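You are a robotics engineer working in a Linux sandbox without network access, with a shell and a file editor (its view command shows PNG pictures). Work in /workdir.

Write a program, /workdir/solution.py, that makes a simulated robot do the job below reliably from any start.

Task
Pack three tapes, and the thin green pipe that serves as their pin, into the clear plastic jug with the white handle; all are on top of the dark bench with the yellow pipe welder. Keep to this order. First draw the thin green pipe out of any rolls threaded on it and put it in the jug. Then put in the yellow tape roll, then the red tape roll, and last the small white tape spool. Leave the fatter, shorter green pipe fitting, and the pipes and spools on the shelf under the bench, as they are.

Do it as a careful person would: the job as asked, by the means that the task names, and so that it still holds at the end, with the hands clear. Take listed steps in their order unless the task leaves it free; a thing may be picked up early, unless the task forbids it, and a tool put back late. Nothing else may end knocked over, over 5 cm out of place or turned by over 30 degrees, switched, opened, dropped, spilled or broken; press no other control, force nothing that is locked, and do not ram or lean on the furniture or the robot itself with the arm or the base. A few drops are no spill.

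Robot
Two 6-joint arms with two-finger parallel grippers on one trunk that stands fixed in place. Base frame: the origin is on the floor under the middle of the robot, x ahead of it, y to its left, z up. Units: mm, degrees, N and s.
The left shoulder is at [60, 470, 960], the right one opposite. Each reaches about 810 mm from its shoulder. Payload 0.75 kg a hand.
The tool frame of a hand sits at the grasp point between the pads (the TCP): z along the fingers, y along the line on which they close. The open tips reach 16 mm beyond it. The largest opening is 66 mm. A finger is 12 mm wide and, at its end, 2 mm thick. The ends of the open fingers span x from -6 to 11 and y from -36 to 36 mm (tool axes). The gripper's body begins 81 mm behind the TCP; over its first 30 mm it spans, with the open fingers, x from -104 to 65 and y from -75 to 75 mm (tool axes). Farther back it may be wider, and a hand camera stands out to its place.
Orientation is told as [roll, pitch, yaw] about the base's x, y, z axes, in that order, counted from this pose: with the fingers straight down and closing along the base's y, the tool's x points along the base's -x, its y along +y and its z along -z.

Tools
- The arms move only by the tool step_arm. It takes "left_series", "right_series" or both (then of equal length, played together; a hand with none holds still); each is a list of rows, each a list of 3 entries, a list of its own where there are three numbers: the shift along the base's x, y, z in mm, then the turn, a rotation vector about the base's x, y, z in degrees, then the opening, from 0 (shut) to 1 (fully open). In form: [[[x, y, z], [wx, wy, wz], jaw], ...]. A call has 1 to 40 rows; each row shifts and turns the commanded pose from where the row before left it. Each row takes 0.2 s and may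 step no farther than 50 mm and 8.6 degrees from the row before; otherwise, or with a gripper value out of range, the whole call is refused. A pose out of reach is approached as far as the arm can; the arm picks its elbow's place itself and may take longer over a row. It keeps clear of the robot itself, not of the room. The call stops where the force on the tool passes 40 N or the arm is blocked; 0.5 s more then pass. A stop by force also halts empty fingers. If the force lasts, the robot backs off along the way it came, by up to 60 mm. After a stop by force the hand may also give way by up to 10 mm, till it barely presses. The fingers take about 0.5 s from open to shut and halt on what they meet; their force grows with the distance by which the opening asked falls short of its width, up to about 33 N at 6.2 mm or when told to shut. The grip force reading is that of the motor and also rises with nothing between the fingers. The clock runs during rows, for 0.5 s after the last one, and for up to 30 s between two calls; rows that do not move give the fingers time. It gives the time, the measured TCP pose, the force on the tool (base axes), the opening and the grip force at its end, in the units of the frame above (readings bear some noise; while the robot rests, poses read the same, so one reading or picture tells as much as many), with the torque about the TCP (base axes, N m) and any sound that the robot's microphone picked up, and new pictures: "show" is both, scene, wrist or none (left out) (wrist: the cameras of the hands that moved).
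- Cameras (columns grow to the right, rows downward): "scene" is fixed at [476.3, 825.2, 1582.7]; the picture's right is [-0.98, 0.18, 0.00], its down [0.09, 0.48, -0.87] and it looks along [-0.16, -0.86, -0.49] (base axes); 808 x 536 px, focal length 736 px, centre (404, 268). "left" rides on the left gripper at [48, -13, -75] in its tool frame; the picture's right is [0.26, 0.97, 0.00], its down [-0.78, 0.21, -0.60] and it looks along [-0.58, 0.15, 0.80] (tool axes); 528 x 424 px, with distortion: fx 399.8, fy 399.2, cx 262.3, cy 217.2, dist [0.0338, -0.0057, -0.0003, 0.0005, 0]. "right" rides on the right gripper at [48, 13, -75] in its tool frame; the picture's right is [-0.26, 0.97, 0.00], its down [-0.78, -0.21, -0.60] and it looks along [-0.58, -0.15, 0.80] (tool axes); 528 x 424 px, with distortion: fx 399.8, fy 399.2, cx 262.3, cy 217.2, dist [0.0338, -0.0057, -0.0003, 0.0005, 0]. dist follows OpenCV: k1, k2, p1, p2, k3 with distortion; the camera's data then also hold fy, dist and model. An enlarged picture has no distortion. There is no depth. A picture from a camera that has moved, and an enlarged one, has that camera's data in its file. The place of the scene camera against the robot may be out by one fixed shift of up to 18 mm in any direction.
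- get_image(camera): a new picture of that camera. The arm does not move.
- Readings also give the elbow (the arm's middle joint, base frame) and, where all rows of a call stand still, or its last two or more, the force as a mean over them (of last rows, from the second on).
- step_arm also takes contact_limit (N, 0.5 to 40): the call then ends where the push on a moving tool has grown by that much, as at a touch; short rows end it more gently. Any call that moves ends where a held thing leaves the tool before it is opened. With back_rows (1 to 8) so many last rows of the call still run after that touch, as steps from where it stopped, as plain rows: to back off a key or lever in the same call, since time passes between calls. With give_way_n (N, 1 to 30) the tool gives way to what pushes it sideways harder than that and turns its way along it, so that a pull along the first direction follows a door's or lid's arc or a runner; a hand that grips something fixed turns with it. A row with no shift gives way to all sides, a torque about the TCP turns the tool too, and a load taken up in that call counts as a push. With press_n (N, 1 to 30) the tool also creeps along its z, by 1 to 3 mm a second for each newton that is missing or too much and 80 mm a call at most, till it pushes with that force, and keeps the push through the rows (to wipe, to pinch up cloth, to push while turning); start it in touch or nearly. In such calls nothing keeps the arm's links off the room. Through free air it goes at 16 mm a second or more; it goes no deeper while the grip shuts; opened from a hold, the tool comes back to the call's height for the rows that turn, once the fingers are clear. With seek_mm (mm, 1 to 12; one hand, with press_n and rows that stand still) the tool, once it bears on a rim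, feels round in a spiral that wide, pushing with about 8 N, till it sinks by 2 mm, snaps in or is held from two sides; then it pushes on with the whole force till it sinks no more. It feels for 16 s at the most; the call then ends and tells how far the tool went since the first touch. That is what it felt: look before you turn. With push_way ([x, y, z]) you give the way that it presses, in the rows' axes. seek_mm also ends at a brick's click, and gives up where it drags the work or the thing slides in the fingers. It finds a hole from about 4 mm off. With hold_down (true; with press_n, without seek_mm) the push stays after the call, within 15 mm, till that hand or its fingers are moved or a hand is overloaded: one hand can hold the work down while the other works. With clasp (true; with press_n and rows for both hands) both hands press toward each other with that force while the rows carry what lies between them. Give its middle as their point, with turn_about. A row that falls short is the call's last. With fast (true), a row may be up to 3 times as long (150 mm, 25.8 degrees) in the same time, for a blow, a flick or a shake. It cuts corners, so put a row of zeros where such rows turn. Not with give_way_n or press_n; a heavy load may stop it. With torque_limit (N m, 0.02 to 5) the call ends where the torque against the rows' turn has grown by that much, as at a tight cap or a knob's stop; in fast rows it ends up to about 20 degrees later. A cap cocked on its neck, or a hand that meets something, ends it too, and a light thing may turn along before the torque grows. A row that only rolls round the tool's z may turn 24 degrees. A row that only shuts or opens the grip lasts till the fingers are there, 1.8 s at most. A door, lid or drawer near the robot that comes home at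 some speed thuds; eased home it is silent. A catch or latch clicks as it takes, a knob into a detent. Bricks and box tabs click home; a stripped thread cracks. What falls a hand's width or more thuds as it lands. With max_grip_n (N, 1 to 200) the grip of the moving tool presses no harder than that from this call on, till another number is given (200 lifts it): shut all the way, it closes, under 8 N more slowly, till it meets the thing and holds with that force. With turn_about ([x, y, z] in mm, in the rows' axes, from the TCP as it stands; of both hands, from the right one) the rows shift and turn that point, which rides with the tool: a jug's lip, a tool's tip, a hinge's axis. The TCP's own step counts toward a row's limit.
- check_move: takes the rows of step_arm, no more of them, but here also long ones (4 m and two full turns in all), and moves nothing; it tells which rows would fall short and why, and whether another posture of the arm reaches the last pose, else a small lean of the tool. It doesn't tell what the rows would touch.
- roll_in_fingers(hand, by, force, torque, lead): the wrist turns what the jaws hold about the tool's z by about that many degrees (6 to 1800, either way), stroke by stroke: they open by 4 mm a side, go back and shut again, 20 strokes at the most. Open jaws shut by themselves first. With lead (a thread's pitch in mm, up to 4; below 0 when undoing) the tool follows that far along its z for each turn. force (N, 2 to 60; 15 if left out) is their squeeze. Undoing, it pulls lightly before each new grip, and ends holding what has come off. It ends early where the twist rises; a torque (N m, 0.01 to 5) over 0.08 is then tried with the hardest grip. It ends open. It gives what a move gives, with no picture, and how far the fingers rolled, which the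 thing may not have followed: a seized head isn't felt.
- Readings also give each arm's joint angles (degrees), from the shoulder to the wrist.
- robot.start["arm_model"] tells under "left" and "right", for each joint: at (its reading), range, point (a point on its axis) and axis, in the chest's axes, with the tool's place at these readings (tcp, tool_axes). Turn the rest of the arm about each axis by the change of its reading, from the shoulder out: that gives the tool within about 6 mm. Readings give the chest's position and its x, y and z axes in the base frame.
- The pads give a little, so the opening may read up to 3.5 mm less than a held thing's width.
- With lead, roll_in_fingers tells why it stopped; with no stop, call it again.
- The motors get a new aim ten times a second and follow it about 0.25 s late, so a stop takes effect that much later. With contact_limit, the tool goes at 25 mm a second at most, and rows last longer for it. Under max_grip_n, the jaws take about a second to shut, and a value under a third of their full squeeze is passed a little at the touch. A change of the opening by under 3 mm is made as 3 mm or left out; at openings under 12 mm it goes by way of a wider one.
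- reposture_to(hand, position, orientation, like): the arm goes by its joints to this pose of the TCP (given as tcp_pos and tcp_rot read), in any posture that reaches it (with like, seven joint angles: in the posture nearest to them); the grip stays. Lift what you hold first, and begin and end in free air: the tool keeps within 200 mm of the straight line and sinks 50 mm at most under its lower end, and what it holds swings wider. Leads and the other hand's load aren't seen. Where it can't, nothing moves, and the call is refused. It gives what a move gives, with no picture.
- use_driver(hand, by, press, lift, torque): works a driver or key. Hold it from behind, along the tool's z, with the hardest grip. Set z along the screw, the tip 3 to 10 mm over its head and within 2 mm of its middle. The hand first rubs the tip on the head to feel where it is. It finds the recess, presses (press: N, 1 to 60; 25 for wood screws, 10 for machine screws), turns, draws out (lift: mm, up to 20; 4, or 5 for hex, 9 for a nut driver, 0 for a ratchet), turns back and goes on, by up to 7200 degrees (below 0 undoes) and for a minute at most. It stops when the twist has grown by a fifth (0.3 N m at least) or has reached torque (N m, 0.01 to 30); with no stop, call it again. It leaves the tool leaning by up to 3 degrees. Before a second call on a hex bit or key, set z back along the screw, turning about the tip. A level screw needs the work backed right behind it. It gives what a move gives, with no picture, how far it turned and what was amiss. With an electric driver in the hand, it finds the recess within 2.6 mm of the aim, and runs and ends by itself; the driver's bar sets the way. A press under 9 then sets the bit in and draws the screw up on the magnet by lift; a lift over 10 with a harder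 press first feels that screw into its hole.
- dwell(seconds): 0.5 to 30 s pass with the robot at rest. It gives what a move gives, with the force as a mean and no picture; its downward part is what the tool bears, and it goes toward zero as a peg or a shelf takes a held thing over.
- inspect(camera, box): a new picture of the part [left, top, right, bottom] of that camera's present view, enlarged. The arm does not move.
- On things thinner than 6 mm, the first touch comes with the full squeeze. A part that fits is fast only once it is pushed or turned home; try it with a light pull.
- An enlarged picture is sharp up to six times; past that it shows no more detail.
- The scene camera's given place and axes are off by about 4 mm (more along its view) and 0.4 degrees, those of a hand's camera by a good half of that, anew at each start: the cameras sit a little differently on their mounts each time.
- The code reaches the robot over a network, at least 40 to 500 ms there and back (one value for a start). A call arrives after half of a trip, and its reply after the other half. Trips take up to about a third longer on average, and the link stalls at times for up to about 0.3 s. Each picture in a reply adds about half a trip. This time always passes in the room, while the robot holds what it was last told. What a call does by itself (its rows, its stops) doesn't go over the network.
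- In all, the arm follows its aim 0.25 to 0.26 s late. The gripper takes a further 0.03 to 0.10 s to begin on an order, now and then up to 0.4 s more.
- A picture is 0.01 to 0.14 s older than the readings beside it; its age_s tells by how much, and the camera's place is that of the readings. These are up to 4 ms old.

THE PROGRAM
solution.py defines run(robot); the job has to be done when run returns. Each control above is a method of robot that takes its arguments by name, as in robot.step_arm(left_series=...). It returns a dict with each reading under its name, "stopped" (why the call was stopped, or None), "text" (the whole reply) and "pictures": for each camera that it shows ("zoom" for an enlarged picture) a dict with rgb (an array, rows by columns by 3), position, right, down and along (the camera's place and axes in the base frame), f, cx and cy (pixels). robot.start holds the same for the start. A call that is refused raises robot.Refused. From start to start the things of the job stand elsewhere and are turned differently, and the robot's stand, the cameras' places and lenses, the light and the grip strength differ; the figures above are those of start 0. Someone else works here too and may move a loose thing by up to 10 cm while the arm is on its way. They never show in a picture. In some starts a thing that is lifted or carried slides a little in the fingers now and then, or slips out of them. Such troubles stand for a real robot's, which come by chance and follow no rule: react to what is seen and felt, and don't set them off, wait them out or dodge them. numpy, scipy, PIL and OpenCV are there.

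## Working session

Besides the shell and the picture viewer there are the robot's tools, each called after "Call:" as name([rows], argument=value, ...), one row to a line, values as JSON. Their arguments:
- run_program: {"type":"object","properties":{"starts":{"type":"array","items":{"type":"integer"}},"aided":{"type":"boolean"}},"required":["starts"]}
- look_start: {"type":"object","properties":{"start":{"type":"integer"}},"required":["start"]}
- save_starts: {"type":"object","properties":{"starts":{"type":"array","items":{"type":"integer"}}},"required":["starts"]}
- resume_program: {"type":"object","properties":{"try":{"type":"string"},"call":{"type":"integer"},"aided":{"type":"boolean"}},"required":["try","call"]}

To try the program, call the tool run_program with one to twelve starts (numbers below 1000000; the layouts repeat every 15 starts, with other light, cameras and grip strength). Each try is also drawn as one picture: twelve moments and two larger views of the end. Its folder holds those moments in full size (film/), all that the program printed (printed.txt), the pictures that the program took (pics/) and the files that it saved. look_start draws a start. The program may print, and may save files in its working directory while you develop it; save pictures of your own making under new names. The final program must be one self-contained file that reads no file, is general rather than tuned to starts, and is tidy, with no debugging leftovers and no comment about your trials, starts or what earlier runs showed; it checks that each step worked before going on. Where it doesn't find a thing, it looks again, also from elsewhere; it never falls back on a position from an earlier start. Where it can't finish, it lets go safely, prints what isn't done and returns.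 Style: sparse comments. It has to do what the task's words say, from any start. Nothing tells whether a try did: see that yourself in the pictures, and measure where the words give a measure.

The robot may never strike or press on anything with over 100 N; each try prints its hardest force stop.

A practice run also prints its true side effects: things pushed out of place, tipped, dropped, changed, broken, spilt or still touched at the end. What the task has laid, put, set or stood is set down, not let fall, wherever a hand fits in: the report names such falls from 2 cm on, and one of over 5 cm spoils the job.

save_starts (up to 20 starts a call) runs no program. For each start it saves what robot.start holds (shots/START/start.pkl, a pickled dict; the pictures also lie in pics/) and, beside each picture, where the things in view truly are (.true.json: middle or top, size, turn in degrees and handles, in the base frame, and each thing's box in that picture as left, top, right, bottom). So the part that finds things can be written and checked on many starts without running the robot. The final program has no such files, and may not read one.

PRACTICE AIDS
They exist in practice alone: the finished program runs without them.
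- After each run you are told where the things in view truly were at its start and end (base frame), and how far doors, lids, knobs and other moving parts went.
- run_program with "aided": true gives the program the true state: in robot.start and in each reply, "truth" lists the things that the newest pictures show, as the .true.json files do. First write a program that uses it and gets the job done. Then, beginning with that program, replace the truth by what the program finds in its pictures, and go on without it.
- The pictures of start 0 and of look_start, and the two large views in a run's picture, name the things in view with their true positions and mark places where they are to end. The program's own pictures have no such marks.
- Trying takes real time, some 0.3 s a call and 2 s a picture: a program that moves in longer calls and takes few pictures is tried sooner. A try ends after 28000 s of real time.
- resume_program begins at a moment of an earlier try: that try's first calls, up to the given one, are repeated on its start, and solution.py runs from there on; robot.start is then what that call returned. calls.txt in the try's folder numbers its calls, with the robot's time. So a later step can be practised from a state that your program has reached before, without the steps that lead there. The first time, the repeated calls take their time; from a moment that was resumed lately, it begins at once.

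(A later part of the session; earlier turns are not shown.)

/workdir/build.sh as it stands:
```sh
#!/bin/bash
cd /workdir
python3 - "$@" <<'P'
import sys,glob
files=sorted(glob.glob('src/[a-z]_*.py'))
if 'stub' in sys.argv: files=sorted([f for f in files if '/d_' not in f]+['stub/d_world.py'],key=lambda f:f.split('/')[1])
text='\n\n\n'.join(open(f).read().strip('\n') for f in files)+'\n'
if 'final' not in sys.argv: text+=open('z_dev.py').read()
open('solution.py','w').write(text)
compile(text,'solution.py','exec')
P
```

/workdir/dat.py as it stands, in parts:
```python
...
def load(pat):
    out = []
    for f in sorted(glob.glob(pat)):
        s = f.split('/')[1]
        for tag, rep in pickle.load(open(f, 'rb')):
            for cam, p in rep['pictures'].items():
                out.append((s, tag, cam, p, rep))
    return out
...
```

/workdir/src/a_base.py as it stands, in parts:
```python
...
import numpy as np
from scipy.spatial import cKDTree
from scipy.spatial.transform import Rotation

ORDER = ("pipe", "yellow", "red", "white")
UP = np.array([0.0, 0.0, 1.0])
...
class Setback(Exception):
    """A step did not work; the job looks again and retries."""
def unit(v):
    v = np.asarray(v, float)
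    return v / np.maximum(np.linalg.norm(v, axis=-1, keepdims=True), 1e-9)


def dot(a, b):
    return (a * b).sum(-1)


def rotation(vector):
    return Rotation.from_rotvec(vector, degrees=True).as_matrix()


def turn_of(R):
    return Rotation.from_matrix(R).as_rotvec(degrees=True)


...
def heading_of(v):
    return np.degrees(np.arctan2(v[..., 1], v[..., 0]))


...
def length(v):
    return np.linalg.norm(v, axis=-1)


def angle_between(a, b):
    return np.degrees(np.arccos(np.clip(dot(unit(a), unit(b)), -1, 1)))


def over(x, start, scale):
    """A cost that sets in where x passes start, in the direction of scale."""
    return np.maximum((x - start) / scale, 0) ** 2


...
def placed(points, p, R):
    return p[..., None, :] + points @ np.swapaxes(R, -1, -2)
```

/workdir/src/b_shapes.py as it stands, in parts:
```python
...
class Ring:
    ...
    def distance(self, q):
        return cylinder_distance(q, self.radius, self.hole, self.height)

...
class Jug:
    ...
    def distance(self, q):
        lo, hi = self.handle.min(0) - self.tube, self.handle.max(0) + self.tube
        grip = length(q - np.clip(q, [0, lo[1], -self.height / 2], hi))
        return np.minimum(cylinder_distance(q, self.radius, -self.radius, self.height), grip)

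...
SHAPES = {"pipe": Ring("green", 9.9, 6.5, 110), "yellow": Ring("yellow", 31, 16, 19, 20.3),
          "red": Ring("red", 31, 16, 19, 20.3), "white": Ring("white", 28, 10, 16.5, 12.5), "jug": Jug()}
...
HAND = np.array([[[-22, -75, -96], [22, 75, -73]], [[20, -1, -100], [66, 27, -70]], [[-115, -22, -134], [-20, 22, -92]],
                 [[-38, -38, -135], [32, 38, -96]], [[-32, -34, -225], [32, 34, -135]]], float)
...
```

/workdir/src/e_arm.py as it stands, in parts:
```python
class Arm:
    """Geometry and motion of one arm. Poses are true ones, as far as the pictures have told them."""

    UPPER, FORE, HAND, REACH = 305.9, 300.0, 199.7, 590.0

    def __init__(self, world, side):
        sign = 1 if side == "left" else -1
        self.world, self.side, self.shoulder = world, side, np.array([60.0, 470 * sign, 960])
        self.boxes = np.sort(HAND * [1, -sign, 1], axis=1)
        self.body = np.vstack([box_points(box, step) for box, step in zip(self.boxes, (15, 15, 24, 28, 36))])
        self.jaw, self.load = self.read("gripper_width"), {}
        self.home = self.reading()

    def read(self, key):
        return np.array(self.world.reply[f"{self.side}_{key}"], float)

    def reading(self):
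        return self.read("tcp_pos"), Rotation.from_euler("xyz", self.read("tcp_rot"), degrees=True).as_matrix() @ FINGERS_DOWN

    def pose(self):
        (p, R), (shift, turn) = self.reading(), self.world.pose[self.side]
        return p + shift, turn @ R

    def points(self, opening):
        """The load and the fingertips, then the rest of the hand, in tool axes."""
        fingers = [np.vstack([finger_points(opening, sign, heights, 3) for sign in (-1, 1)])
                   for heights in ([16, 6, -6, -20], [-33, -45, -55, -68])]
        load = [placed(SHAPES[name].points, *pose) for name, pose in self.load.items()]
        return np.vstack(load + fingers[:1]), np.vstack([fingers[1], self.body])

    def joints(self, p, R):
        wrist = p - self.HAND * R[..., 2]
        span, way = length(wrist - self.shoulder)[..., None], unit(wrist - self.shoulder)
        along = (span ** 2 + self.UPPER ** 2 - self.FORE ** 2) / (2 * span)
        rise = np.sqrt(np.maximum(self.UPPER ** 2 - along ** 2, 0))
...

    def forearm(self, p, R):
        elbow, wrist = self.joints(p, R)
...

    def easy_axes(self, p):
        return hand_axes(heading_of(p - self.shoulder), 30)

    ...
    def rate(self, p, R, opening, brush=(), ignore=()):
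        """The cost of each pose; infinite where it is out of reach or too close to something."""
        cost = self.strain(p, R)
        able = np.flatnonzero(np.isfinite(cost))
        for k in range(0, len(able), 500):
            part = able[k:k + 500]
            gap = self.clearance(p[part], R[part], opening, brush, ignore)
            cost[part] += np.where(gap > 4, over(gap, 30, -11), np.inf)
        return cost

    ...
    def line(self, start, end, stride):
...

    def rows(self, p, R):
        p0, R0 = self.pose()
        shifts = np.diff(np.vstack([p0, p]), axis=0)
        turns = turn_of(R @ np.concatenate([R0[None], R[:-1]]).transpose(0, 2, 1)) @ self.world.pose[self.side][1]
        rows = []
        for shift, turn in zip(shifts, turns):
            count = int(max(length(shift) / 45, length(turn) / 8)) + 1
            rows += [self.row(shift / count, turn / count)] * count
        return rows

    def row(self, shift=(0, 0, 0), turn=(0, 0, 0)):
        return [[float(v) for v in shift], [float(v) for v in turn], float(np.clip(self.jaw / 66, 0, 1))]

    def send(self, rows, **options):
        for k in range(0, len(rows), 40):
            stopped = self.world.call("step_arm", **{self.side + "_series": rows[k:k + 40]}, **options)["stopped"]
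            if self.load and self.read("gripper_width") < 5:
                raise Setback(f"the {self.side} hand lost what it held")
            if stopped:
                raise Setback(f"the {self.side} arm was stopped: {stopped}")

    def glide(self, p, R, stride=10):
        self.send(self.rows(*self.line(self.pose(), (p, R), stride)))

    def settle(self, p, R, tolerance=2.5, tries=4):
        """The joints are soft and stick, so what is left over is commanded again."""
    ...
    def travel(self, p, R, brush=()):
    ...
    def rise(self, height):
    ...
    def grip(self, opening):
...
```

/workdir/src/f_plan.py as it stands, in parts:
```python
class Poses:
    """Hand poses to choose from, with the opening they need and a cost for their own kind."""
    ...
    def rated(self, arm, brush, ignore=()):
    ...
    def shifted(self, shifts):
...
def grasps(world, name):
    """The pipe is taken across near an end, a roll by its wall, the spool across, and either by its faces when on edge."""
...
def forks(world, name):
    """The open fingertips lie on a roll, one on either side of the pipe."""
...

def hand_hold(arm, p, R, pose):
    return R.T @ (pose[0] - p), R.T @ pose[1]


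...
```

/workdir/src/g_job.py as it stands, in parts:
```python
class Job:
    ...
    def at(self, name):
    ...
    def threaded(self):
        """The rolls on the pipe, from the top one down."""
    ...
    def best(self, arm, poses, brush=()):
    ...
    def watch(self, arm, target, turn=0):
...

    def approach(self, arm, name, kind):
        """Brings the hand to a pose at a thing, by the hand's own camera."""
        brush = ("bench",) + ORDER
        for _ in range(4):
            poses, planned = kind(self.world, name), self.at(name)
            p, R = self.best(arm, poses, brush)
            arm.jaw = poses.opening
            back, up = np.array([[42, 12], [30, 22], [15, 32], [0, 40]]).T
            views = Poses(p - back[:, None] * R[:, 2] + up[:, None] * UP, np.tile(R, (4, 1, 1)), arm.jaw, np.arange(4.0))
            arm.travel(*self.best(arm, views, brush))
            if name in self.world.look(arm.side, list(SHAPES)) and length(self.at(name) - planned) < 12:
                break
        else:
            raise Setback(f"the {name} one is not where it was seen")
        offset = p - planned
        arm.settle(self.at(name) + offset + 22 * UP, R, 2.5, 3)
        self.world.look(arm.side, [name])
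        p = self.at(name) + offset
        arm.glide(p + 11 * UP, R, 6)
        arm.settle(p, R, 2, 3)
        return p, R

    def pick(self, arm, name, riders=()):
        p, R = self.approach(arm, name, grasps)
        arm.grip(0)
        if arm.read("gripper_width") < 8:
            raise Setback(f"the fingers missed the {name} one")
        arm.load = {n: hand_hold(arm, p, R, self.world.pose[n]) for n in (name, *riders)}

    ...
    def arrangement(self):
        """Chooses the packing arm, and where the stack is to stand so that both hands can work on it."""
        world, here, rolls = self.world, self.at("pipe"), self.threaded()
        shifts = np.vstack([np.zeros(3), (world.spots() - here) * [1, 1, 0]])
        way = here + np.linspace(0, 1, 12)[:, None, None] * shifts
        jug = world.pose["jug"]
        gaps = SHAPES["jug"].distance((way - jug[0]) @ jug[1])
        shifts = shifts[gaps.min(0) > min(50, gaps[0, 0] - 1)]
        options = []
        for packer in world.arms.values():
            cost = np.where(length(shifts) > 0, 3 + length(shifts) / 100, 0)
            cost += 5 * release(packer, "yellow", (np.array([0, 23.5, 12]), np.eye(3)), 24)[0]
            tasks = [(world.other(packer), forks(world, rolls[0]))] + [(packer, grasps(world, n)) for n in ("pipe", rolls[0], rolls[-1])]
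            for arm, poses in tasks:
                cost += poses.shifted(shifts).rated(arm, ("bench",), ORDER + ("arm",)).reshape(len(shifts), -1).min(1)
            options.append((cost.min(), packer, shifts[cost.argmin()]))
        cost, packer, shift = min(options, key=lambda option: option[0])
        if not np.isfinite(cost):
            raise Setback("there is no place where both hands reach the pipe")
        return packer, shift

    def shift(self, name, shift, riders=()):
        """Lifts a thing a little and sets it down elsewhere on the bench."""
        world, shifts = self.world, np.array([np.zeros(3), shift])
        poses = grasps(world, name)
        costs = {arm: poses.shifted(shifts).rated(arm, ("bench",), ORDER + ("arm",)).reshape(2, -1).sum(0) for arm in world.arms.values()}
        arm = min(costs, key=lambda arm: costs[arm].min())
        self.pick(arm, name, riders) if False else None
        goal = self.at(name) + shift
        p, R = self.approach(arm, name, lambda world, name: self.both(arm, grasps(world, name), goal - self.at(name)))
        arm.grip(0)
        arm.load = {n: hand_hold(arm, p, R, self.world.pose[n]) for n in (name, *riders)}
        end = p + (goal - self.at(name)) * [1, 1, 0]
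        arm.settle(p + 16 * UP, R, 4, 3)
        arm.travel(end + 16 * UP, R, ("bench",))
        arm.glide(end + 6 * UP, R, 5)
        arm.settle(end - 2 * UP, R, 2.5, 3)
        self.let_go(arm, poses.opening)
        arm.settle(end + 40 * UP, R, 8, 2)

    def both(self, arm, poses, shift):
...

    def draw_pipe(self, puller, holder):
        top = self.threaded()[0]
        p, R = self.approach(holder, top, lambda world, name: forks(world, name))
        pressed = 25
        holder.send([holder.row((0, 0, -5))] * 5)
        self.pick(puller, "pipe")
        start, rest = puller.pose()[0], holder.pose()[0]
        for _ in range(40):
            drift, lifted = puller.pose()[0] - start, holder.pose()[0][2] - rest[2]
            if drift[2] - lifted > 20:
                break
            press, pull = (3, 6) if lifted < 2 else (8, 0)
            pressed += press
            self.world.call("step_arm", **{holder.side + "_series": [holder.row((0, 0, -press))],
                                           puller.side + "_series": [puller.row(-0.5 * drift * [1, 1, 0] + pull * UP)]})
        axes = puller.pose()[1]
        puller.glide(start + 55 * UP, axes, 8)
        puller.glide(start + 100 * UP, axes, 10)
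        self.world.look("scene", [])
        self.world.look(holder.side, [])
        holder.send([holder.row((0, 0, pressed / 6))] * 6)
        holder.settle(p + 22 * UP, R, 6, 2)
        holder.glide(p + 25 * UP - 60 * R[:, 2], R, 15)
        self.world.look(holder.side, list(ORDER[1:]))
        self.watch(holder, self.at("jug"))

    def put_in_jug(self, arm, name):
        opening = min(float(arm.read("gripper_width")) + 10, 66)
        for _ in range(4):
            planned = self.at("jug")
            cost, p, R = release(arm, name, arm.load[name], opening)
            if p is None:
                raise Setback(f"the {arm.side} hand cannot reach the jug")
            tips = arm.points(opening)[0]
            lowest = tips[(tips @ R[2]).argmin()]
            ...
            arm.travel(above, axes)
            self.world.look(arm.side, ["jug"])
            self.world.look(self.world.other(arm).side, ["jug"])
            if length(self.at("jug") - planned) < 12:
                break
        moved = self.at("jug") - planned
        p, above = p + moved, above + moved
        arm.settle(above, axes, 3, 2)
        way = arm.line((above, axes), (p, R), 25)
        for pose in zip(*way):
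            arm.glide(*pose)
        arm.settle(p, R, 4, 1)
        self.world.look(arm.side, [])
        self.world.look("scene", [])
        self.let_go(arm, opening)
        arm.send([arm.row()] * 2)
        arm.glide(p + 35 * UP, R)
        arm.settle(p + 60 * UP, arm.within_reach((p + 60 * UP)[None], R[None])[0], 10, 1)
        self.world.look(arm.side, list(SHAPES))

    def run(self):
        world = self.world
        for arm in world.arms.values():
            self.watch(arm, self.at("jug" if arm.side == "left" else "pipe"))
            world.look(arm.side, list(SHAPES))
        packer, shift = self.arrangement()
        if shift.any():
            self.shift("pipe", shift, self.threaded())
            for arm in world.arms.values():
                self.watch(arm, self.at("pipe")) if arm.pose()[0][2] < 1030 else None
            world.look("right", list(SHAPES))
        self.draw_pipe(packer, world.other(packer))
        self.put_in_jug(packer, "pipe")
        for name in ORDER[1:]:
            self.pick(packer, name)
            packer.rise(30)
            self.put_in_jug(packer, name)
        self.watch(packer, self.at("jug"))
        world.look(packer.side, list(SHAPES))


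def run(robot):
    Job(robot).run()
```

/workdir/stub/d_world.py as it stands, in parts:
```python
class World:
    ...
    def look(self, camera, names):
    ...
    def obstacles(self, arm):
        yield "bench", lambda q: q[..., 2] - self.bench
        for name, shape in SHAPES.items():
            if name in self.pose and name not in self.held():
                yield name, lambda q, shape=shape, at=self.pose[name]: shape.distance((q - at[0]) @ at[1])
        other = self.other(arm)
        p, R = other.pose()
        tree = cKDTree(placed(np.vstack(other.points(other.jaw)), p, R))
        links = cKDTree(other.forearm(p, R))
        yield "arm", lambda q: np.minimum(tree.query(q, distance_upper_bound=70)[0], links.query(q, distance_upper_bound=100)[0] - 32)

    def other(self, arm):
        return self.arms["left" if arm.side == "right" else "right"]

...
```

```bash
cd /workdir && cat > an.py <<'E'
import glob,pickle,sys
for _f in sorted(glob.glob('/workdir/src/[a-f]_*.py')):
    if '/d_' not in _f: exec(compile(open(_f).read(), _f, 'exec'))
np.set_printoptions(precision=1, suppress=True, linewidth=200)
class W0:
    def __init__(s,rep):
        s.reply=rep; s.pose={k:(np.zeros(3),np.eye(3)) for k in('left','right')}; s.arms={k:Arm(s,k) for k in('left','right')}
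def jac(arm,p,R):
    e,w=arm.joints(p,R); n=unit(np.cross(UP,w-arm.shoulder)); f=unit(w-e); z=R[:,2]
    ax=np.array([UP,n,n,f,unit(np.cross(f,z)),z]); at=np.array([arm.shoulder,arm.shoulder,e,w,w,w])
    return np.vstack([np.radians(np.cross(ax,p-at)).T,ax.T])
def friction_data(path):
    C=pickle.load(open(path,'rb')); w=W0(C[0][2]); out=[]
    cmd={s:a.reading() for s,a in w.arms.items()}
    for k,(tool,o,rep,*_) in enumerate(C[1:],1):
        if tool!='step_arm': continue
        for s,a in w.arms.items():
            if s+'_series' not in o: continue
            q0=a.read('joint angles'); p,R=cmd[s]
            for r in o[s+'_series']: p=p+r[0]; R=rotation(r[1])@R
            old=w.reply; w.reply=rep; pm,Rm=a.reading(); q1=a.read('joint angles')
            if rep['stopped']: p,R=pm,Rm
            cmd[s]=(p,R); J=jac(a,pm,Rm)
            dq=np.linalg.solve(J,np.r_[p-pm,turn_of(R@Rm.T)])
            tau=np.degrees(J[:3].T)@a.read('wrist_force')/1000+J[3:].T@a.read('moment')
            out.append((k,s,(q1-q0)[[0,1,3,4,5,6]],dq,tau,q1,p-pm)); w.reply=old
        w.reply=rep
    return out
if __name__=='__main__':
    for k,s,mv,dq,tau,q,d in friction_data('runs/009_start12/calls.pkl'):
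        if s=='left' and k>62: print(k,'moved',mv,'off',dq.round(1),'tau',tau,d)
    C=pickle.load(open('runs/009_start8/calls.pkl','rb')); w=W0(C[19][2])
    L,Rr=w.arms['left'],w.arms['right']
    a=np.vstack(L.points(44)); b=np.vstack(Rr.points(44)); A=placed(a,*L.pose()); B=placed(b,*Rr.pose())
    d,i=cKDTree(A).query(B)
    for j in d.argsort()[:6]: print(d[j].round(1),'left',a[i[j]],'right',b[j])
E
python3 an.py
```

```text
65 moved [ -5.2  -5.5 -14.5 -34.9  48.6  70.4] off [ 0.5 -2.  -0.4 -0.6  0.2  0.1] tau [-1.9 -1.6 -6.9 -0.  -6.   0. ] [-3.2  6.  17.5]
66 moved [-1.2 -2.7  5.6  3.1 -4.2  1.2] off [ 0.6 -2.  -0.3 -0.7  0.2  0. ] tau [-1.  -2.  -6.9  0.2 -5.4  0. ] [-2.7  6.3 17.2]
69 moved [-0.3 -1.8  6.9  0.2 -5.2  0.9] off [ 0.5 -2.  -0.  -0.7  0.1  0. ] tau [-1.2 -1.5 -6.7  0.2 -5.   0. ] [-2.8  5.3 16.1]
70 moved [ 0.  -0.8  6.   0.1 -5.   0.9] off [ 0.4 -2.2  0.1 -0.5  0.2  0.2] tau [-0.7 -1.1 -6.5  0.3 -4.7  0. ] [-3.3  5.1 17.2]
71 moved [ 0.  -0.7  5.2  0.  -4.3  0.8] off [ 0.2 -2.1  0.  -0.2  0.2  0.1] tau [-0.9 -1.2 -6.8  0.2 -4.8  0. ] [-2.6  3.9 16.7]
72 moved [ 0.1 -0.2  4.4 -0.5 -4.2  0.9] off [ 0.2 -2.   0.3 -0.4 -0.2  0.1] tau [-0.3 -0.8 -5.9  0.3 -4.1  0. ] [-2.4  2.3 14.8]
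73 moved [ 0.2  0.   4.3 -0.3 -4.6  1.1] off [ 0.3 -1.7  0.1 -0.6 -0.1  0.5] tau [-0.4 -0.8 -5.   0.2 -3.2 -0. ] [-1.3  1.6 12.5]
74 moved [ 0.  -0.1  3.7  0.  -3.9  0.5] off [ 0.4 -0.6 -0.2 -0.7 -0.1  0.6] tau [-0.4 -1.9 -4.5  0.3 -2.2  0. ] [1.1 0.5 6.1]
75 moved [-0.1  0.6  3.4 -0.1 -4.5  0.6] off [ 0.4  0.7 -0.8 -0.5  0.4  0.4] tau [-0.4 -2.6 -1.9  0.1 -0.1 -0. ] [ 3.1 -0.  -2. ]
76 moved [-0.1  1.5  0.  -0.1  0.1  0.1] off [ 0.4  0.6 -1.4 -0.4  0.8  0.5] tau [ 0.4  0.3  3.4 -0.   2.3  0. ] [ 4.2 -0.7  2.1]
79 moved [0. 0. 0. 0. 0. 0.] off [ 0.4  0.6 -1.5 -0.4  0.9  0.5] tau [-0.6 -0.6 -1.4 -0.2 -0.6  0. ] [ 4.1 -0.9  2.4]
80 moved [0. 0. 0. 0. 0. 0.] off [ 0.4  0.6 -1.5 -0.4  0.9  0.5] tau [-0.2 -1.  -1.7  0.  -0.7 -0. ] [ 4.1 -0.9  2.4]
81 moved [-0.1  0.  -5.6  0.4  6.6 -1.5] off [ 0.2 -0.6 -1.7 -0.3  0.9  0.2] tau [ 0.1  3.   4.9 -0.4  2.1  0. ] [ 3.3 -1.4 13.6]
82 moved [ 0.2 -0.3 -4.8 -0.1  4.8 -0.3] off [ 0.3 -1.7 -1.5 -0.5  0.7  0.5] tau [ 0.8  4.5  3.1 -0.1  0.  -0. ] [ 1.6 -0.1 21.9]
84 moved [ 11.1  19.4 -22.    8.4  -8.4 -33.6] off [-0.1  0.4 -1.8 -0.2  0.6  0.4] tau [1.  2.2 6.6 0.3 5.3 0. ] [ 0.9 -4.4  6.6]
85 moved [ 0.8  1.8 -0.5 -1.6 -0.5  0.1] off [-0.2  0.4 -1.8 -0.   0.9 -0.1] tau [ 0.3  3.   7.2 -0.1  5.4  0. ] [ 0.6 -3.8  6.4]
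87 moved [ 0.   3.9 -1.4  0.  -2.2  0.3] off [ 0.1  0.7 -2.4  0.1  1.1 -0.2] tau [-0.1  2.7  7.  -0.1  5.6  0. ] [ 3.9 -3.5  6.3]
88 moved [-0.2  0.8 -1.5  0.   0.7  0.1] off [ 0.1  0.5 -1.8  0.3  0.8 -0.4] tau [ 0.2  3.3  7.7 -0.1  5.6 -0. ] [ 3.7 -2.2  5.6]
90 moved [ 0.   0.2  1.1 -0.5 -2.1  0.7] off [ 0.1  0.1 -0.4 -0.2  0.5  0.1] tau [ 0.2 -4.  -3.4  0.1 -1.2 -0. ] [0.6 0.4 0.9]
91 moved [ 0.   0.   2.7  0.1 -2.2 -0.2] off [ 0.1  0.1 -0.3 -0.3  0.5  0.2] tau [ 0.1 -4.2 -3.6  0.2 -1.3  0. ] [-0.3  0.7  0.2]
92 moved [-0.1  0.2  0.   0.2  0.  -0.1] off [ 0.1 -0.  -0.3 -0.1  0.5  0.1] tau [ 0.1 -1.3  1.8  0.1  2.1  0. ] [0.6 1.  1.7]
93 moved [ 0.   0.  -3.   0.2  4.8 -0.4] off [ 0.1 -0.9 -1.6 -0.   0.8  0.2] tau [-0.6  4.   5.9 -0.3  3.6  0. ] [ 3.  -2.3 18.5]
94 moved [-16.2 -21.7   8.6   4.5  26.3 -13. ] off [ 0.1 -1.9 -0.3  0.2  0.2  0.1] tau [-0.3 -1.1 -6.8 -0.2 -5.3 -0. ] [-1.8  3.1 17.4]
95 moved [ 0.  -2.1  3.4 -0.3 -1.8 -0.1] off [ 0.  -1.8 -0.6  0.4  0.5  0. ] tau [ 0.3 -1.4 -6.7  0.1 -4.8 -0. ] [-1.8  3.3 17.4]
98 moved [ 0.  -0.1  3.7 -0.3 -3.5  0. ] off [-0.1 -2.2  0.3  0.3  0.1  0. ] tau [-0.1 -0.8 -6.3 -0.2 -4.6 -0. ] [-3.4  3.3 15.8]
99 moved [ 0.1 -0.8  5.5  0.  -4.6  0.1] off [-0.1 -1.8 -0.5  0.2  0.6  0.1] tau [-0.1 -0.8 -6.4 -0.1 -4.5 -0. ] [-1.8  1.4 17.2]
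100 moved [ 0.  -0.1  2.2  0.  -2.7 -0.2] off [-0.  -1.2 -0.2 -0.   0.   0.1] tau [ 0.2 -1.5 -5.2  0.  -3.1 -0. ] [-0.6  0.1 10.3]
101 moved [ 0.   0.   3.7  0.1 -4.3  0. ] off [-0.  -0.1 -0.4  0.   0.1 -0. ] tau [ 0.2 -2.  -3.4  0.2 -1.4  0. ] [ 0.7 -0.7  2.6]
102 moved [ 0.   0.5  0.3  0.  -0.4  0. ] off [ 0.   0.7 -1.   0.1  0.7 -0.1] tau [ 0.2 -1.3 -0.4  0.   0.3  0. ] [ 1.6 -1.1 -0.6]
105 moved [0. 0. 0. 0. 0. 0.] off [ 0.   0.7 -1.   0.1  0.7 -0.1] tau [-0.1 -0.3 -0.2 -0.1  0.1 -0. ] [ 1.9 -1.   0.1]
106 moved [0. 0. 0. 0. 0. 0.] off [ 0.   0.7 -1.   0.1  0.7 -0.1] tau [ 0.3  0.2 -0.1  0.  -0.1 -0. ] [ 1.9 -1.   0.1]
107 moved [ 0.   0.1 -5.5  0.   6.6  0. ] off [ 0.1  0.8 -2.   0.   1.2 -0.1] tau [ 0.1  2.1  6.6  0.   4.  -0. ] [ 3.6 -1.8  4.6]
108 moved [ 0.   0.5 -6.6  0.   6.   0. ] off [ 0.2  0.6 -1.5  0.   0.6 -0.3] tau [-0.2  2.2  6.7 -0.1  4.2 -0. ] [ 3.7 -1.1  3.4]
110 moved [ 15.5  18.   -8.9  -4.1 -23.9  13.2] off [ 0.2  0.8 -1.6 -0.1  0.3  0.3] tau [ 0.8 -0.9  1.4  0.2  1.8 -0. ] [ 4.4 -3.   2. ]
112 moved [-0.2  5.  -2.2  0.  -2.7 -0.5] off [ 0.3  0.5 -1.9 -0.3  0.5  0.5] tau [-0.3  2.1  7.  -0.2  5.5 -0. ] [ 5.4 -2.9  6.3]
113 moved [-0.1  0.1 -0.5  0.3  0.  -0.3] off [ 0.4  0.2 -1.8 -0.2  0.9  0.4] tau [-0.4  2.3  5.7 -0.1  4.2  0.1] [ 5.1 -1.6  8.4]
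115 moved [-0.1  0.   1.   0.1 -1.7  0. ] off [ 0.3  0.3 -1.3  0.1  1.   0. ] tau [-0.6 -3.5 -3.9 -0.  -1.8  0. ] [3.8 0.5 4.2]
116 moved [ 0.   0.1  2.1 -0.6 -1.8  0.6] off [ 0.2  0.8 -1.6 -0.3  1.3  0.3] tau [-0.3 -3.8 -3.5 -0.  -1.3 -0. ] [ 2.6 -0.6  0. ]
117 moved [0.  0.7 0.1 0.3 0.1 0. ] off [ 0.2  0.7 -2.1 -0.3  1.4  0.5] tau [-0.5  0.4  3.2 -0.1  2.4  0. ] [ 3.  -2.5  4.6]
118 moved [ 0.   0.  -0.5  0.2  0.4 -0.4] off [ 0.1  0.5 -2.2 -0.1  1.2  0.4] tau [ 0.6  3.   7.5  0.   5.1 -0. ] [ 3.6 -3.8  7.3]
119 moved [ 0.   0.1 -0.2  0.1  0.1 -0.3] off [ 0.1  0.4 -2.  -0.   1.1  0.1] tau [ 0.2  1.4  6.5 -0.1  4.9  0. ] [ 3.6 -3.2  7.1]
120 moved [ 0.   0.  -3.6  0.   4.8 -0.2] off [ 0.1 -0.8 -2.1 -0.   1.1  0.1] tau [ 0.2  4.   5.9 -0.   3.4  0. ] [ 3.9 -3.8 19.7]
121 moved [-14.9 -21.5   4.8   4.1  30.  -11.5] off [ 0.1 -2.   0.1  0.2 -0.1  0.3] tau [-0.5 -1.1 -6.7 -0.2 -5.2  0. ] [-1.9  3.6 16.4]
122 moved [ 0.  -2.8  5.  -0.3 -2.6 -0.6] off [ 0.2 -1.7 -0.6  0.2  0.5  0.2] tau [-0.3 -0.9 -6.1 -0.2 -4.7  0. ] [-0.9  3.5 16.8]
125 moved [ 0.  -0.2  4.  -0.2 -3.6  0. ] off [ 0.2 -1.8 -0.5  0.1  0.4 -0. ] tau [-0.2 -1.  -6.7 -0.2 -4.8 -0. ] [-0.6  2.7 17. ]
126 moved [-0.1 -0.2  3.6  0.1 -3.5  0.1] off [ 0.1 -1.7 -0.3  0.1 -0.  -0.1] tau [-0.6 -1.2 -6.4 -0.1 -4.3  0. ] [ 0.1  1.7 14.8]
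127 moved [-0.1  0.   3.9  0.  -4.3  0.1] off [ 0.  -1.4 -0.4  0.1  0.2  0. ] tau [-0.3 -1.1 -5.5 -0.2 -3.5 -0. ] [ 0.1  0.7 13. ]
128 moved [ 0.1  0.   3.8  0.  -4.1  0. ] off [-0.  -0.6 -1.2  0.1  1.   0.1] tau [ 0.4 -1.1 -4.4  0.1 -2.8 -0. ] [ 0.8 -0.6 10.8]
131 moved [0. 0. 0. 0. 0. 0.] off [-0.  -0.6 -1.2  0.1  1.1  0.1] tau [-0.4  0.1 -0.2 -0.2 -0.2 -0. ] [ 1.  -0.7 10.9]
132 moved [0. 0. 0. 0. 0. 0.] off [-0.  -0.6 -1.2  0.1  1.1  0.1] tau [ 0.  -0.  -0.3 -0.1 -0.1  0. ] [ 1.  -0.7 10.9]
133 moved [ 0.   0.  -6.   0.   7.  -0.3] off [-0.1  0.  -2.4  0.1  1.5 -0. ] tau [ 0.3  2.8  4.9  0.1  2.3 -0. ] [ 2.6 -2.8 12.8]
134 moved [ 0.1  0.  -6.2  0.   5.5  0.1] off [-0.1  0.7 -2.2  0.2  1.1 -0.2] tau [ 0.   2.4  6.3 -0.1  3.8  0. ] [ 3.1 -2.7  6.4]
136 moved [ 15.1  18.7  -6.    1.6 -27.7  -3.5] off [ 0.2  1.  -2.2 -0.2  1.3  0.7] tau [ 0.3 -3.9 -3.4  0.1 -1.1  0. ] [ 3.9 -2.4  2.4]
138 moved [-0.1  5.3 -2.1  0.6 -1.6 -1.2] off [ 0.2  1.  -3.2  0.1  1.3  0.3] tau [-0.7  2.3  7.1 -0.1  5.4 -0. ] [ 6.5 -6.   8.4]
139 moved [ 0.   0.2 -1.1 -0.3 -0.2  0. ] off [ 0.1  0.8 -3.1  0.   1.4 -0.1] tau [-0.6  2.7  7.  -0.2  5.  -0.1] [ 5.2 -5.6  9.1]
141 moved [ 0.   0.4  0.1 -0.1 -1.6  0.3] off [ 0.   0.7 -1.7 -0.1  1.3 -0.1] tau [-0.1 -4.  -3.3  0.1 -1.1  0.1] [ 1.4 -1.9  2.1]
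142 moved [ 0.   0.5  2.2  0.4 -1.5  0. ] off [-0.1  0.7 -1.7  0.2  1.3 -0.2] tau [-0.  -3.4 -2.4 -0.1 -0.6 -0. ] [ 1.5 -2.2  1.8]
143 moved [ 0.   0.1  0.   0.  -0.1 -0.2] off [-0.   0.6 -1.7  0.1  1.3 -0.2] tau [-0.6 -4.1 -2.5 -0.  -0.5  0.1] [ 1.6 -2.4  2.6]
144 moved [ 0.   0.  -2.7  0.1  4.6  0.2] off [-0.  -1.  -1.8  0.4  1.2 -0.3] tau [-0.   4.1  6.1  0.1  3.5  0.1] [ 3.4 -3.9 20.6]
145 moved [-13.2 -18.9  -3.3  -2.9  40.4   6.1] off [ 0.1 -1.5 -1.1  0.   0.6  0.1] tau [-0.1 -1.1 -6.8 -0.1 -5.5 -0. ] [-0.7  2.4 17.6]
146 moved [-0.4 -2.2  4.   0.5 -1.9 -0.3] off [ 0.2 -1.5 -0.9  0.   0.4 -0. ] tau [-0.3 -1.3 -6.8 -0.  -5.2 -0. ] [-0.4  2.4 17.1]
149 moved [-0.1 -0.9  5.4  0.  -4.6 -0.1] off [ 0.1 -1.5 -1.   0.   0.4 -0.2] tau [-0.1 -0.9 -6.5  0.  -4.8 -0.1] [ 0.6  1.2 17.3]
150 moved [ 0.  -0.3  4.   0.  -4.1  0.4] off [ 0.1 -1.3 -1.   0.   0.5  0. ] tau [ 0.3 -1.4 -6.6  0.  -4.5  0. ] [ 0.5  0.4 15.8]
151 moved [ 0.   0.   3.5  0.  -3.6 -0.1] off [-0.  -1.  -0.8  0.   0.5  0.1] tau [ 0.  -1.6 -5.3 -0.1 -3.2 -0. ] [ 0.3 -0.6 12. ]
154 moved [ 0.  -0.1  0.2  0.  -0.2  0. ] off [ 0.  -1.  -0.9  0.   0.7  0.2] tau [ 0.5 -0.8 -4.9  0.1 -3.3 -0. ] [ 0.4 -0.2 13.2]
155 moved [0.1 0.  0.1 0.  0.  0. ] off [ 0.  -1.  -1.   0.   0.7  0.2] tau [ 0.2 -1.8 -5.5  0.  -3.3  0. ] [ 0.6 -0.2 13.3]
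156 moved [ 0.   0.  -5.9  0.   6.1 -0.1] off [ 0.  -0.2 -2.6  0.   1.7  0.2] tau [-0.2  2.8  4.2 -0.1  1.8 -0. ] [ 2.  -1.3 15.1]
157 moved [ 0.   0.7 -8.3  0.   6.9  0. ] off [ 0.   0.8 -2.1  0.   1.1  0.2] tau [-0.5  2.7  6.9 -0.3  4.5  0. ] [ 2.4 -1.8  4.6]
159 moved [  0.  -42.2  44.9   0.  -16.9  -0.1] off [-0.  -0.8 -0.2  0.1 -0.   0. ] tau [ 0.3 -0.6 -5.3  0.2 -2.8  0. ] [-1.2  1.2  5.3]
8.4 left [-115.  -22.  -92.] right [-22.   47.7 -73. ]
9.3 left [-115.  -22.  -92.] right [-20.9  49.  -68. ]
11.8 left [ -91.2  -22.  -113. ] right [-22.  75. -73.]
13.5 left [-115.  -22. -113.] right [-22.   75.  -84.5]
13.8 left [-115.  -22. -113.] right [-22.   61.4 -73. ]
13.9 left [-115.  -22. -113.] right [-22.   61.4 -84.5]
```

```bash
cd /workdir && python3 - <<'E'
s=open('src/e_arm.py').read()
s=s.replace('''        self.home = self.reading()
''','''        self.home, self.slack = self.reading(), np.zeros(3)
''')
s=s.replace('''    UPPER, FORE, HAND, REACH = 305.9, 300.0, 199.7, 590.0
''','''    UPPER, FORE, HAND, REACH = 305.9, 300.0, 199.7, 590.0
    # How far a command has to lead the waist, shoulder and elbow before they move, in degrees.
    STICTION = np.array([0.15, 1.0, 0.6])
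''')
s=s.replace('''    def easy_axes(self, p):''','''    def distance(self, points, p, R):
        """From points to the body of this hand at a pose, and to its forearm."""
        q = (points - p) @ R
        base = np.array([[-26, -self.jaw / 2 - 27, -73], [28, self.jaw / 2 + 27, -35]])
        gap = np.min([length(q - np.clip(q, *box)) for box in (base, *self.boxes)], 0)
        elbow, wrist = self.joints(p, R)
        along = np.clip((points - wrist) @ (elbow - wrist) / self.FORE ** 2, 0, 1)
        return np.minimum(gap, length(points - wrist - along[..., None] * (elbow - wrist)) - 40)

    def easy_axes(self, p):''')
old=s[s.index('    def rows(self, p, R):'):s.index('    def row(self')]
new='''    def rows(self, p, R):
        """Rows along poses, with the lead that takes up each joint's stiction where it turns round."""
        start = self.pose()
        p, R = np.vstack([start[0], p]), np.concatenate([start[1][None], R])
        elbow, wrist = self.joints(p, R)
        upper = angle_between(elbow - self.shoulder, UP) * np.sign(dot(elbow - self.shoulder, (wrist - self.shoulder) * [1, 1, 0]))
        angles = np.stack([heading_of(wrist - self.shoulder), upper, angle_between(wrist - elbow, UP) - upper], -1)
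        slack, anchor = [self.slack], angles[0]
        for now in angles[1:]:
            moved = abs(now - anchor) > 0.15
            slack.append(np.where(moved, np.sign(now - anchor) * self.STICTION, slack[-1]))
            anchor = np.where(moved, now, anchor)
        self.slack = slack[-1]
        across = unit(np.cross(UP, wrist - self.shoulder))
        for lead, axis, pivot in zip(np.transpose(slack)[::-1], (across, across, UP), (elbow, self.shoulder, self.shoulder)):
            turn = rotation(lead[:, None] * axis)
            p, R = pivot + np.einsum("nij,nj->ni", turn, p - pivot), turn @ R
        rows = []
        for shift, turn in zip(np.diff(p, axis=0), turn_of(R[1:] @ R[:-1].transpose(0, 2, 1)) @ self.world.pose[self.side][1]):
            count = int(max(length(shift) / 45, length(turn) / 8)) + 1
            rows += [self.row(shift / count, turn / count)] * count
        return rows

'''
s=s.replace(old,new)
s=s.replace('''            if stopped:
''','''            if stopped:
                self.slack = np.zeros(3)
''')
open('src/e_arm.py','w').write(s)

s=open('stub/d_world.py').read()
old=s[s.index('        p, R = other.pose()'):s.index('    def other(')]
s=s.replace(old,'''        yield "arm", lambda q: other.distance(q, *other.pose()) - 8

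''')
open('stub/d_world.py','w').write(s)

s=open('src/e_arm.py').read()
s=s.replace("cost[part] += np.where(gap > 4, over(gap, 30, -11), np.inf)","cost[part] += crowding(gap)")
s='''def crowding(gap):
    return np.where(gap > 4, over(gap, 30, -11), np.inf)


'''+s
open('src/e_arm.py','w').write(s)
s=open('src/a_base.py').read().replace("from scipy.spatial import cKDTree\n","")
open('src/a_base.py','w').write(s)

s=open('src/f_plan.py').read()
s=s.replace('''def hand_hold(''','''def teamwork(puller, holder, roll, shifts):
    """For each shift of the stack and each fork pose: the cost of holding so while the other hand pulls."""
    world = puller.world
    fork, pull = forks(world, roll), grasps(world, "pipe")
    alone = [poses.shifted(shifts).rated(arm, ("bench",), ORDER + ("arm",)).reshape(len(shifts), -1)
             for arm, poses in ((holder, fork), (puller, pull))]
    able = np.isfinite(alone[1]).any(0)
    points = placed(np.vstack(puller.points(pull.opening)), pull.p[able], pull.R[able])
    cost = np.full(alone[0].shape, np.inf)
    for k in np.flatnonzero(np.isfinite(alone[0]).any(0) & able.any()):
        gap = holder.distance(points, fork.p[k], fork.R[k]).min(1) - 10
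        cost[:, k] = alone[0][:, k] + (alone[1][:, able] + crowding(gap)).min(1)
    return cost


def hand_hold(''')
open('src/f_plan.py','w').write(s)

s=open('src/g_job.py').read()
old=s[s.index('    def approach('):s.index('    def pick(')]
s=s.replace(old,'''    def approach(self, arm, name, choices):
        """Brings the hand to one of the poses at a thing, in a straight line and by the hand's own camera."""
        brush = ("bench",) + ORDER
        for _ in range(4):
            poses, planned = choices(), self.at(name)
            p, R = self.best(arm, poses, brush)
            arm.jaw = poses.opening
            backs = unit(np.array([[0.3], [0.8], [2], [9]]) * UP - R[:, 2])
            views = Poses(p + 52 * backs, np.tile(R, (4, 1, 1)), arm.jaw, np.arange(4.0) / 2)
            back = (self.best(arm, views, brush)[0] - p) / 52
            arm.travel(p + 52 * back, R)
            if name in self.world.look(arm.side, list(SHAPES)) and length(self.at(name) - planned) < 12:
                break
        else:
            raise Setback(f"the {name} one is not where it was seen")
        offset = p - planned
        arm.settle(self.at(name) + offset + 24 * back, R, 2.5, 3)
        self.world.look(arm.side, [name])
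        p = self.at(name) + offset
        arm.glide(p + 11 * back, R, 6)
        arm.settle(p, R, 2.5, 2)
        return p, R

''')
s=s.replace("self.approach(arm, name, grasps)","self.approach(arm, name, lambda: grasps(self.world, name))")
s=s.replace("lambda world, name: self.both(","lambda: self.both(")
s=s.replace('''            tasks = [(world.other(packer), forks(world, rolls[0]))] + [(packer, grasps(world, n)) for n in ("pipe", rolls[0], rolls[-1])]
            for arm, poses in tasks:
                cost += poses.shifted(shifts).rated(arm, ("bench",), ORDER + ("arm",)).reshape(len(shifts), -1).min(1)
''','''            cost += teamwork(packer, world.other(packer), rolls[0], shifts).min(1)
            for name in (rolls[0], rolls[-1]):
                cost += grasps(world, name).shifted(shifts).rated(packer, ("bench",), ORDER + ("arm",)).reshape(len(shifts), -1).min(1)
''')
old=s[s.index('    def draw_pipe('):s.index('    def put_in_jug(')]
s=s.replace(old,'''    def draw_pipe(self, puller, holder):
        top = self.threaded()[0]

        def choices():
            poses = forks(self.world, top)
            poses.cost = teamwork(puller, holder, top, np.zeros((1, 3)))[0]
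            return poses

        p, R = self.approach(holder, top, choices)
        pressed = 6
        holder.send([holder.row((0, 0, -3))] * 2)
        self.pick(puller, "pipe")
        (start, axes), rest = puller.pose(), holder.pose()[0]
        for _ in range(40):
            drift, lifted = puller.pose()[0] - start, holder.pose()[0][2] - rest[2]
            if drift[2] - lifted > 18:
                break
            if lifted > 1:
                pressed += 6
                holder.send([holder.row((0, 0, -6))])
            if lifted < 3:
                puller.glide(puller.pose()[0] + 6 * UP - 0.6 * drift * [1, 1, 0], puller.pose()[1])
        puller.glide(start + 55 * UP, axes, 8)
        puller.glide(start + 100 * UP, axes, 10)
        self.world.look(holder.side, [])
        holder.glide(holder.pose()[0] + (pressed + 15) * UP, R, 5)
        holder.settle(p + 25 * UP, R, 8, 2)
        holder.glide(p + 25 * UP - 60 * R[:, 2], R, 15)
        self.world.look(holder.side, list(ORDER[1:]))
        self.watch(holder, self.at("jug"))

''')
old=s[s.index('        self.draw_pipe(packer, world.other(packer))'):s.index('def run(robot)')]
s=s.replace(old,'''        for name in ORDER:
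            for attempt in range(2):
                try:
                    if name == "pipe" and self.threaded():
                        self.draw_pipe(packer, world.other(packer))
                    else:
                        self.pick(packer, name)
                        packer.rise(30)
                    self.put_in_jug(packer, name)
                    break
                except Setback:
                    world.look("scene", list(SHAPES))
                    for arm in world.arms.values():
                        arm.load = {}
                        arm.grip(44)
                        arm.rise(50)
                    for arm in world.arms.values():
                        self.watch(arm, self.at(name))
                        world.look(arm.side, list(SHAPES))
        self.watch(packer, self.at("jug"))
        world.look(packer.side, list(SHAPES))


''')
s=s.replace("            arm.glide(*pose)\n","            arm.glide(*pose, 13)\n").replace("way = arm.line((above, axes), (p, R), 25)","way = arm.line((above, axes), (p, R), 38)")
open('src/g_job.py','w').write(s)
E
./build.sh stub
```

```text
(no output)
```

Call:
run_program(starts=[8,13,4,5,7,21], aided=true)

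```text
start 8: the program ran to its end; ended at 202 s after 175 calls; force stops 1, the hardest at 40 N; side effects: none; picture: runs/010_start8/film.png
truly, at the start (base frame, mm): short water pipe middle [388.0, -140.0, 915.0], turned -90.0 degrees; plastic jug middle [370.0, 59.0, 935.0], turned 95.0 degrees; insulating tape middle [390.0, -140.0, 904.0], turned 90.0 degrees; insulating tape middle [390.0, -140.0, 885.0], turned 90.0 degrees; thread tape middle [388.0, -140.0, 868.0], turned 90.0 degrees; pipe socket fitting middle [438.0, -300.0, 908.0], turned -90.0 degrees; plumbing rag middle [362.0, -499.0, 869.0], its own corners [[361.0, -448.0, 861.0], [358.0, -454.0, 862.0], [337.0, -464.0, 861.0], [325.0, -457.0, 861.0]], 28% lying open
truly, at the end (base frame, mm): short water pipe middle [371.0, 42.0, 904.0], turned 153.0 degrees; plastic jug middle [370.0, 57.0, 935.0], turned 94.0 degrees; insulating tape middle [385.0, 16.0, 894.0], turned -165.0 degrees; insulating tape middle [355.0, 60.0, 896.0], turned -158.0 degrees; thread tape middle [372.0, 25.0, 932.0], turned 167.0 degrees; pipe socket fitting middle [438.0, -300.0, 908.0], turned -90.0 degrees; pipe welder switch middle [500.0, 75.0, 903.0], turned to -0.0 degrees (shut 0.0, open 50.0); pipe welder middle [558.0, -50.0, 906.0], turned -90.0 degrees
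truly, parts that move: pipe welder switch turns from 0 (shut) to 50 (open) degrees: -0 at the start, -0 to -0 on the way, -0 at the end; hose seals drawer slides from 0 (shut) to 179 (open) mm: 0 at the start, 0 to 0 on the way, 0 at the end

start 13: the program ran to its end; ended at 9 s after 6 calls; force stops 0; side effects: none; picture: runs/010_start13/film.png
truly, at the start (base frame, mm): short water pipe middle [489.0, -140.0, 915.0], turned -90.0 degrees; plastic jug middle [479.0, -31.0, 935.0], turned 5.0 degrees; insulating tape middle [490.0, -140.0, 904.0], turned 90.0 degrees; insulating tape middle [490.0, -140.0, 885.0], turned 90.0 degrees; thread tape middle [488.0, -140.0, 868.0], turned 90.0 degrees; pipe socket fitting middle [538.0, -300.0, 908.0], turned -90.0 degrees
truly, at the end (base frame, mm): short water pipe middle [489.0, -140.0, 915.0], turned -90.0 degrees; plastic jug middle [479.0, -31.0, 935.0], turned 5.0 degrees; insulating tape middle [490.0, -140.0, 904.0], turned 90.0 degrees; insulating tape middle [490.0, -140.0, 885.0], turned 90.0 degrees; thread tape middle [488.0, -140.0, 868.0], turned 90.0 degrees; pipe socket fitting middle [538.0, -300.0, 908.0], turned -90.0 degrees; pipe welder switch middle [600.0, 75.0, 903.0], turned to -0.0 degrees (shut 0.0, open 50.0); pipe welder middle [658.0, -50.0, 906.0], turned -90.0 degrees
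truly, parts that move: pipe welder switch turns from 0 (shut) to 50 (open) degrees: -0 at the start, -0 to -0 on the way, -0 at the end
angement()
                    ~~~~~~~~~~~~~~~~^^
  File "solution.py", line 921, in g
    r = f(self, *a, **k)
  File "solution.py", line 754, in arrangement
    raise Setback("there is no place where both hands reach the pipe")
<run_path>.Setback: there is no place where both hands reach the pipe

start 4: the program ran to its end; ended at 235 s after 172 calls; force stops 2, the hardest at 40 N; side effects: none; picture: runs/010_start4/film.png
truly, at the start (base frame, mm): short water pipe middle [439.0, -190.0, 915.0], turned -90.0 degrees; plastic jug middle [437.0, -55.0, 935.0], turned 94.0 degrees; insulating tape middle [440.0, -190.0, 904.0], turned 90.0 degrees; insulating tape middle [440.0, -190.0, 885.0], turned 90.0 degrees; thread tape middle [438.0, -190.0, 868.0], turned 90.0 degrees; pipe socket fitting middle [488.0, -350.0, 908.0], turned -90.0 degrees; plumbing rag middle [412.0, -548.0, 869.0], its own corners [[411.0, -498.0, 861.0], [408.0, -504.0, 862.0], [387.0, -514.0, 861.0], [376.0, -507.0, 861.0]], 28% lying open
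truly, at the end (base frame, mm): short water pipe middle [488.0, -117.0, 904.0], turned 164.0 degrees; plastic jug middle [484.0, -94.0, 935.0], turned 92.0 degrees; insulating tape middle [483.0, -95.0, 895.0], turned -143.0 degrees; insulating tape middle [464.0, -115.0, 921.0], turned 113.0 degrees; thread tape middle [515.0, -193.0, 868.0], turned 64.0 degrees; pipe welder switch middle [552.0, 28.0, 903.0], turned to -0.0 degrees (shut 0.0, open 50.0); pipe socket fitting middle [488.0, -350.0, 908.0], turned -90.0 degrees; pipe welder middle [615.0, -95.0, 906.0], turned -88.0 degrees; plumbing rag middle [412.0, -548.0, 869.0], its own corners [[411.0, -498.0, 861.0], [408.0, -504.0, 862.0], [387.0, -514.0, 861.0], [376.0, -507.0, 861.0]], 28% lying open; pipe welder cord middle [747.0, 110.0, 877.0]
truly, parts that move: pipe welder switch turns from 0 (shut) to 50 (open) degrees: -0 at the start, -0 to -0 on the way, -0 at the end; hose seals drawer slides from 0 (shut) to 179 (open) mm: 0 at the start, 0 to 0 on the way, 0 at the end; hot clips drawer slides from 0 (shut) to 179 (open) mm: 0 at the start, 0 to 0 on the way, 0 at the end; tile wedges drawer slides from 0 (shut) to 179 (open) mm: 0 at the start, 0 to 0 on the way, 0 at the end

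start 5: the program ran to its end; ended at 213 s after 169 calls; force stops 5, the hardest at 42 N; side effects: jug tipped; jug was pushed out of place; picture: runs/010_start5/film.png
truly, at the start (base frame, mm): short water pipe middle [488.0, -140.0, 915.0], turned -90.0 degrees; plastic jug middle [461.0, 33.0, 935.0], turned 8.0 degrees; insulating tape middle [490.0, -140.0, 904.0], turned 90.0 degrees; insulating tape middle [490.0, -140.0, 885.0], turned 90.0 degrees; thread tape middle [488.0, -140.0, 868.0], turned 90.0 degrees; pipe socket fitting middle [538.0, -300.0, 908.0], turned -90.0 degrees
truly, at the end (base frame, mm): short water pipe middle [481.0, -130.0, 918.0], turned -81.0 degrees; plastic jug middle [445.0, -24.0, 905.0], turned -49.0 degrees; insulating tape middle [478.0, -128.0, 904.0], turned 136.0 degrees; insulating tape middle [488.0, -135.0, 885.0], turned 112.0 degrees; thread tape middle [483.0, -130.0, 868.0], turned 99.0 degrees; pipe welder switch middle [600.0, 75.0, 903.0], turned to -0.0 degrees (shut 0.0, open 50.0); pipe socket fitting middle [538.0, -300.0, 908.0], turned -90.0 degrees; pipe welder middle [658.0, -50.0, 906.0], turned -90.0 degrees; plumbing rag middle [462.0, -499.0, 869.0], its own corners [[461.0, -448.0, 861.0], [458.0, -454.0, 862.0], [437.0, -464.0, 861.0], [425.0, -457.0, 861.0]], 28% lying open
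truly, parts that move: pipe welder switch turns from 0 (shut) to 50 (open) degrees: -0 at the start, -0 to -0 on the way, -0 at the end

start 7: the program ran to its end; ended at 21 s after 16 calls; force stops 0; side effects: none; picture: runs/010_start7/film.png
truly, at the start (base frame, mm): short water pipe middle [488.0, -140.0, 915.0], turned -90.0 degrees; plastic jug middle [483.0, 160.0, 935.0], turned 66.0 degrees; insulating tape middle [490.0, -140.0, 904.0], turned 90.0 degrees; insulating tape middle [490.0, -140.0, 885.0], turned 90.0 degrees; thread tape middle [488.0, -140.0, 868.0], turned 90.0 degrees; pipe socket fitting middle [538.0, -300.0, 908.0], turned -90.0 degrees
truly, at the end (base frame, mm): short water pipe middle [451.0, -82.0, 915.0], turned -92.0 degrees; plastic jug middle [483.0, 160.0, 935.0], turned 66.0 degrees; insulating tape middle [445.0, -79.0, 904.0], turned 89.0 degrees; insulating tape middle [444.0, -80.0, 885.0], turned 89.0 degrees; thread tape middle [451.0, -82.0, 868.0], turned 88.0 degrees; pipe welder switch middle [600.0, 75.0, 903.0], turned to -0.0 degrees (shut 0.0, open 50.0); pipe welder middle [658.0, -50.0, 906.0], turned -90.0 degrees; pipe socket fitting middle [538.0, -300.0, 908.0], turned -90.0 degrees; pipe welder cord middle [797.0, 156.0, 877.0]
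truly, parts that move: pipe welder switch turns from 0 (shut) to 50 (open) degrees: -0 at the start, -0 to -0 on the way, -0 at the end
)
  File "solution.py", line 541, in travel
    self.send(self.rows(*self.route(p, R, brush)))
    ~~~~~~~~~^^^^^^^^^^^^^^^^^^^^^^^^^^^^^^^^^^^^^
  File "solution.py", line 524, in send
    raise Setback(f"the {self.side} hand lost what it held")
<run_path>.Setback: the right hand lost what it held

start 21: the program ran to its end; ended at 182 s after 138 calls; force stops 2, the hardest at 42 N; side effects: none; picture: runs/010_start21/film.png
truly, at the start (base frame, mm): short water pipe middle [338.0, -140.0, 915.0], turned -90.0 degrees; plastic jug middle [335.0, 30.0, 935.0], turned 144.0 degrees; insulating tape middle [340.0, -140.0, 904.0], turned 90.0 degrees; insulating tape middle [340.0, -140.0, 885.0], turned 90.0 degrees; thread tape middle [338.0, -140.0, 868.0], turned 90.0 degrees; pipe socket fitting middle [388.0, -300.0, 908.0], turned -90.0 degrees; plumbing rag middle [312.0, -499.0, 869.0], its own corners [[311.0, -448.0, 861.0], [308.0, -454.0, 862.0], [287.0, -464.0, 861.0], [275.0, -457.0, 861.0]], 28% lying open; test pump lever middle [488.0, -646.0, 1131.0], turned to -0.0 degrees (shut 0.0, open 26.0); pipe welder middle [508.0, -50.0, 906.0], turned -90.0 degrees
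truly, at the end (base frame, mm): short water pipe middle [338.0, 16.0, 904.0], turned -162.0 degrees; plastic jug middle [321.0, 34.0, 935.0], turned 140.0 degrees; insulating tape middle [352.0, 34.0, 894.0], turned 171.0 degrees; insulating tape middle [315.0, 28.0, 917.0], turned 95.0 degrees; thread tape middle [389.0, -233.0, 868.0], turned 74.0 degrees; pipe welder switch middle [450.0, 75.0, 903.0], turned to -0.0 degrees (shut 0.0, open 50.0); pipe welder middle [508.0, -50.0, 906.0], turned -90.0 degrees; pipe socket fitting middle [388.0, -301.0, 908.0], turned -100.0 degrees
truly, parts that move: test pump lever turns from 0 (shut) to 26 (open) degrees: -0 at the start, -0 to -0 on the way, -0 at the end; pipe welder switch turns from 0 (shut) to 50 (open) degrees: -0 at the start, -0 to -0 on the way, -0 at the end; hose seals drawer slides from 0 (shut) to 179 (open) mm: 0 at the start, 0 to 0 on the way, 0 at the end
```

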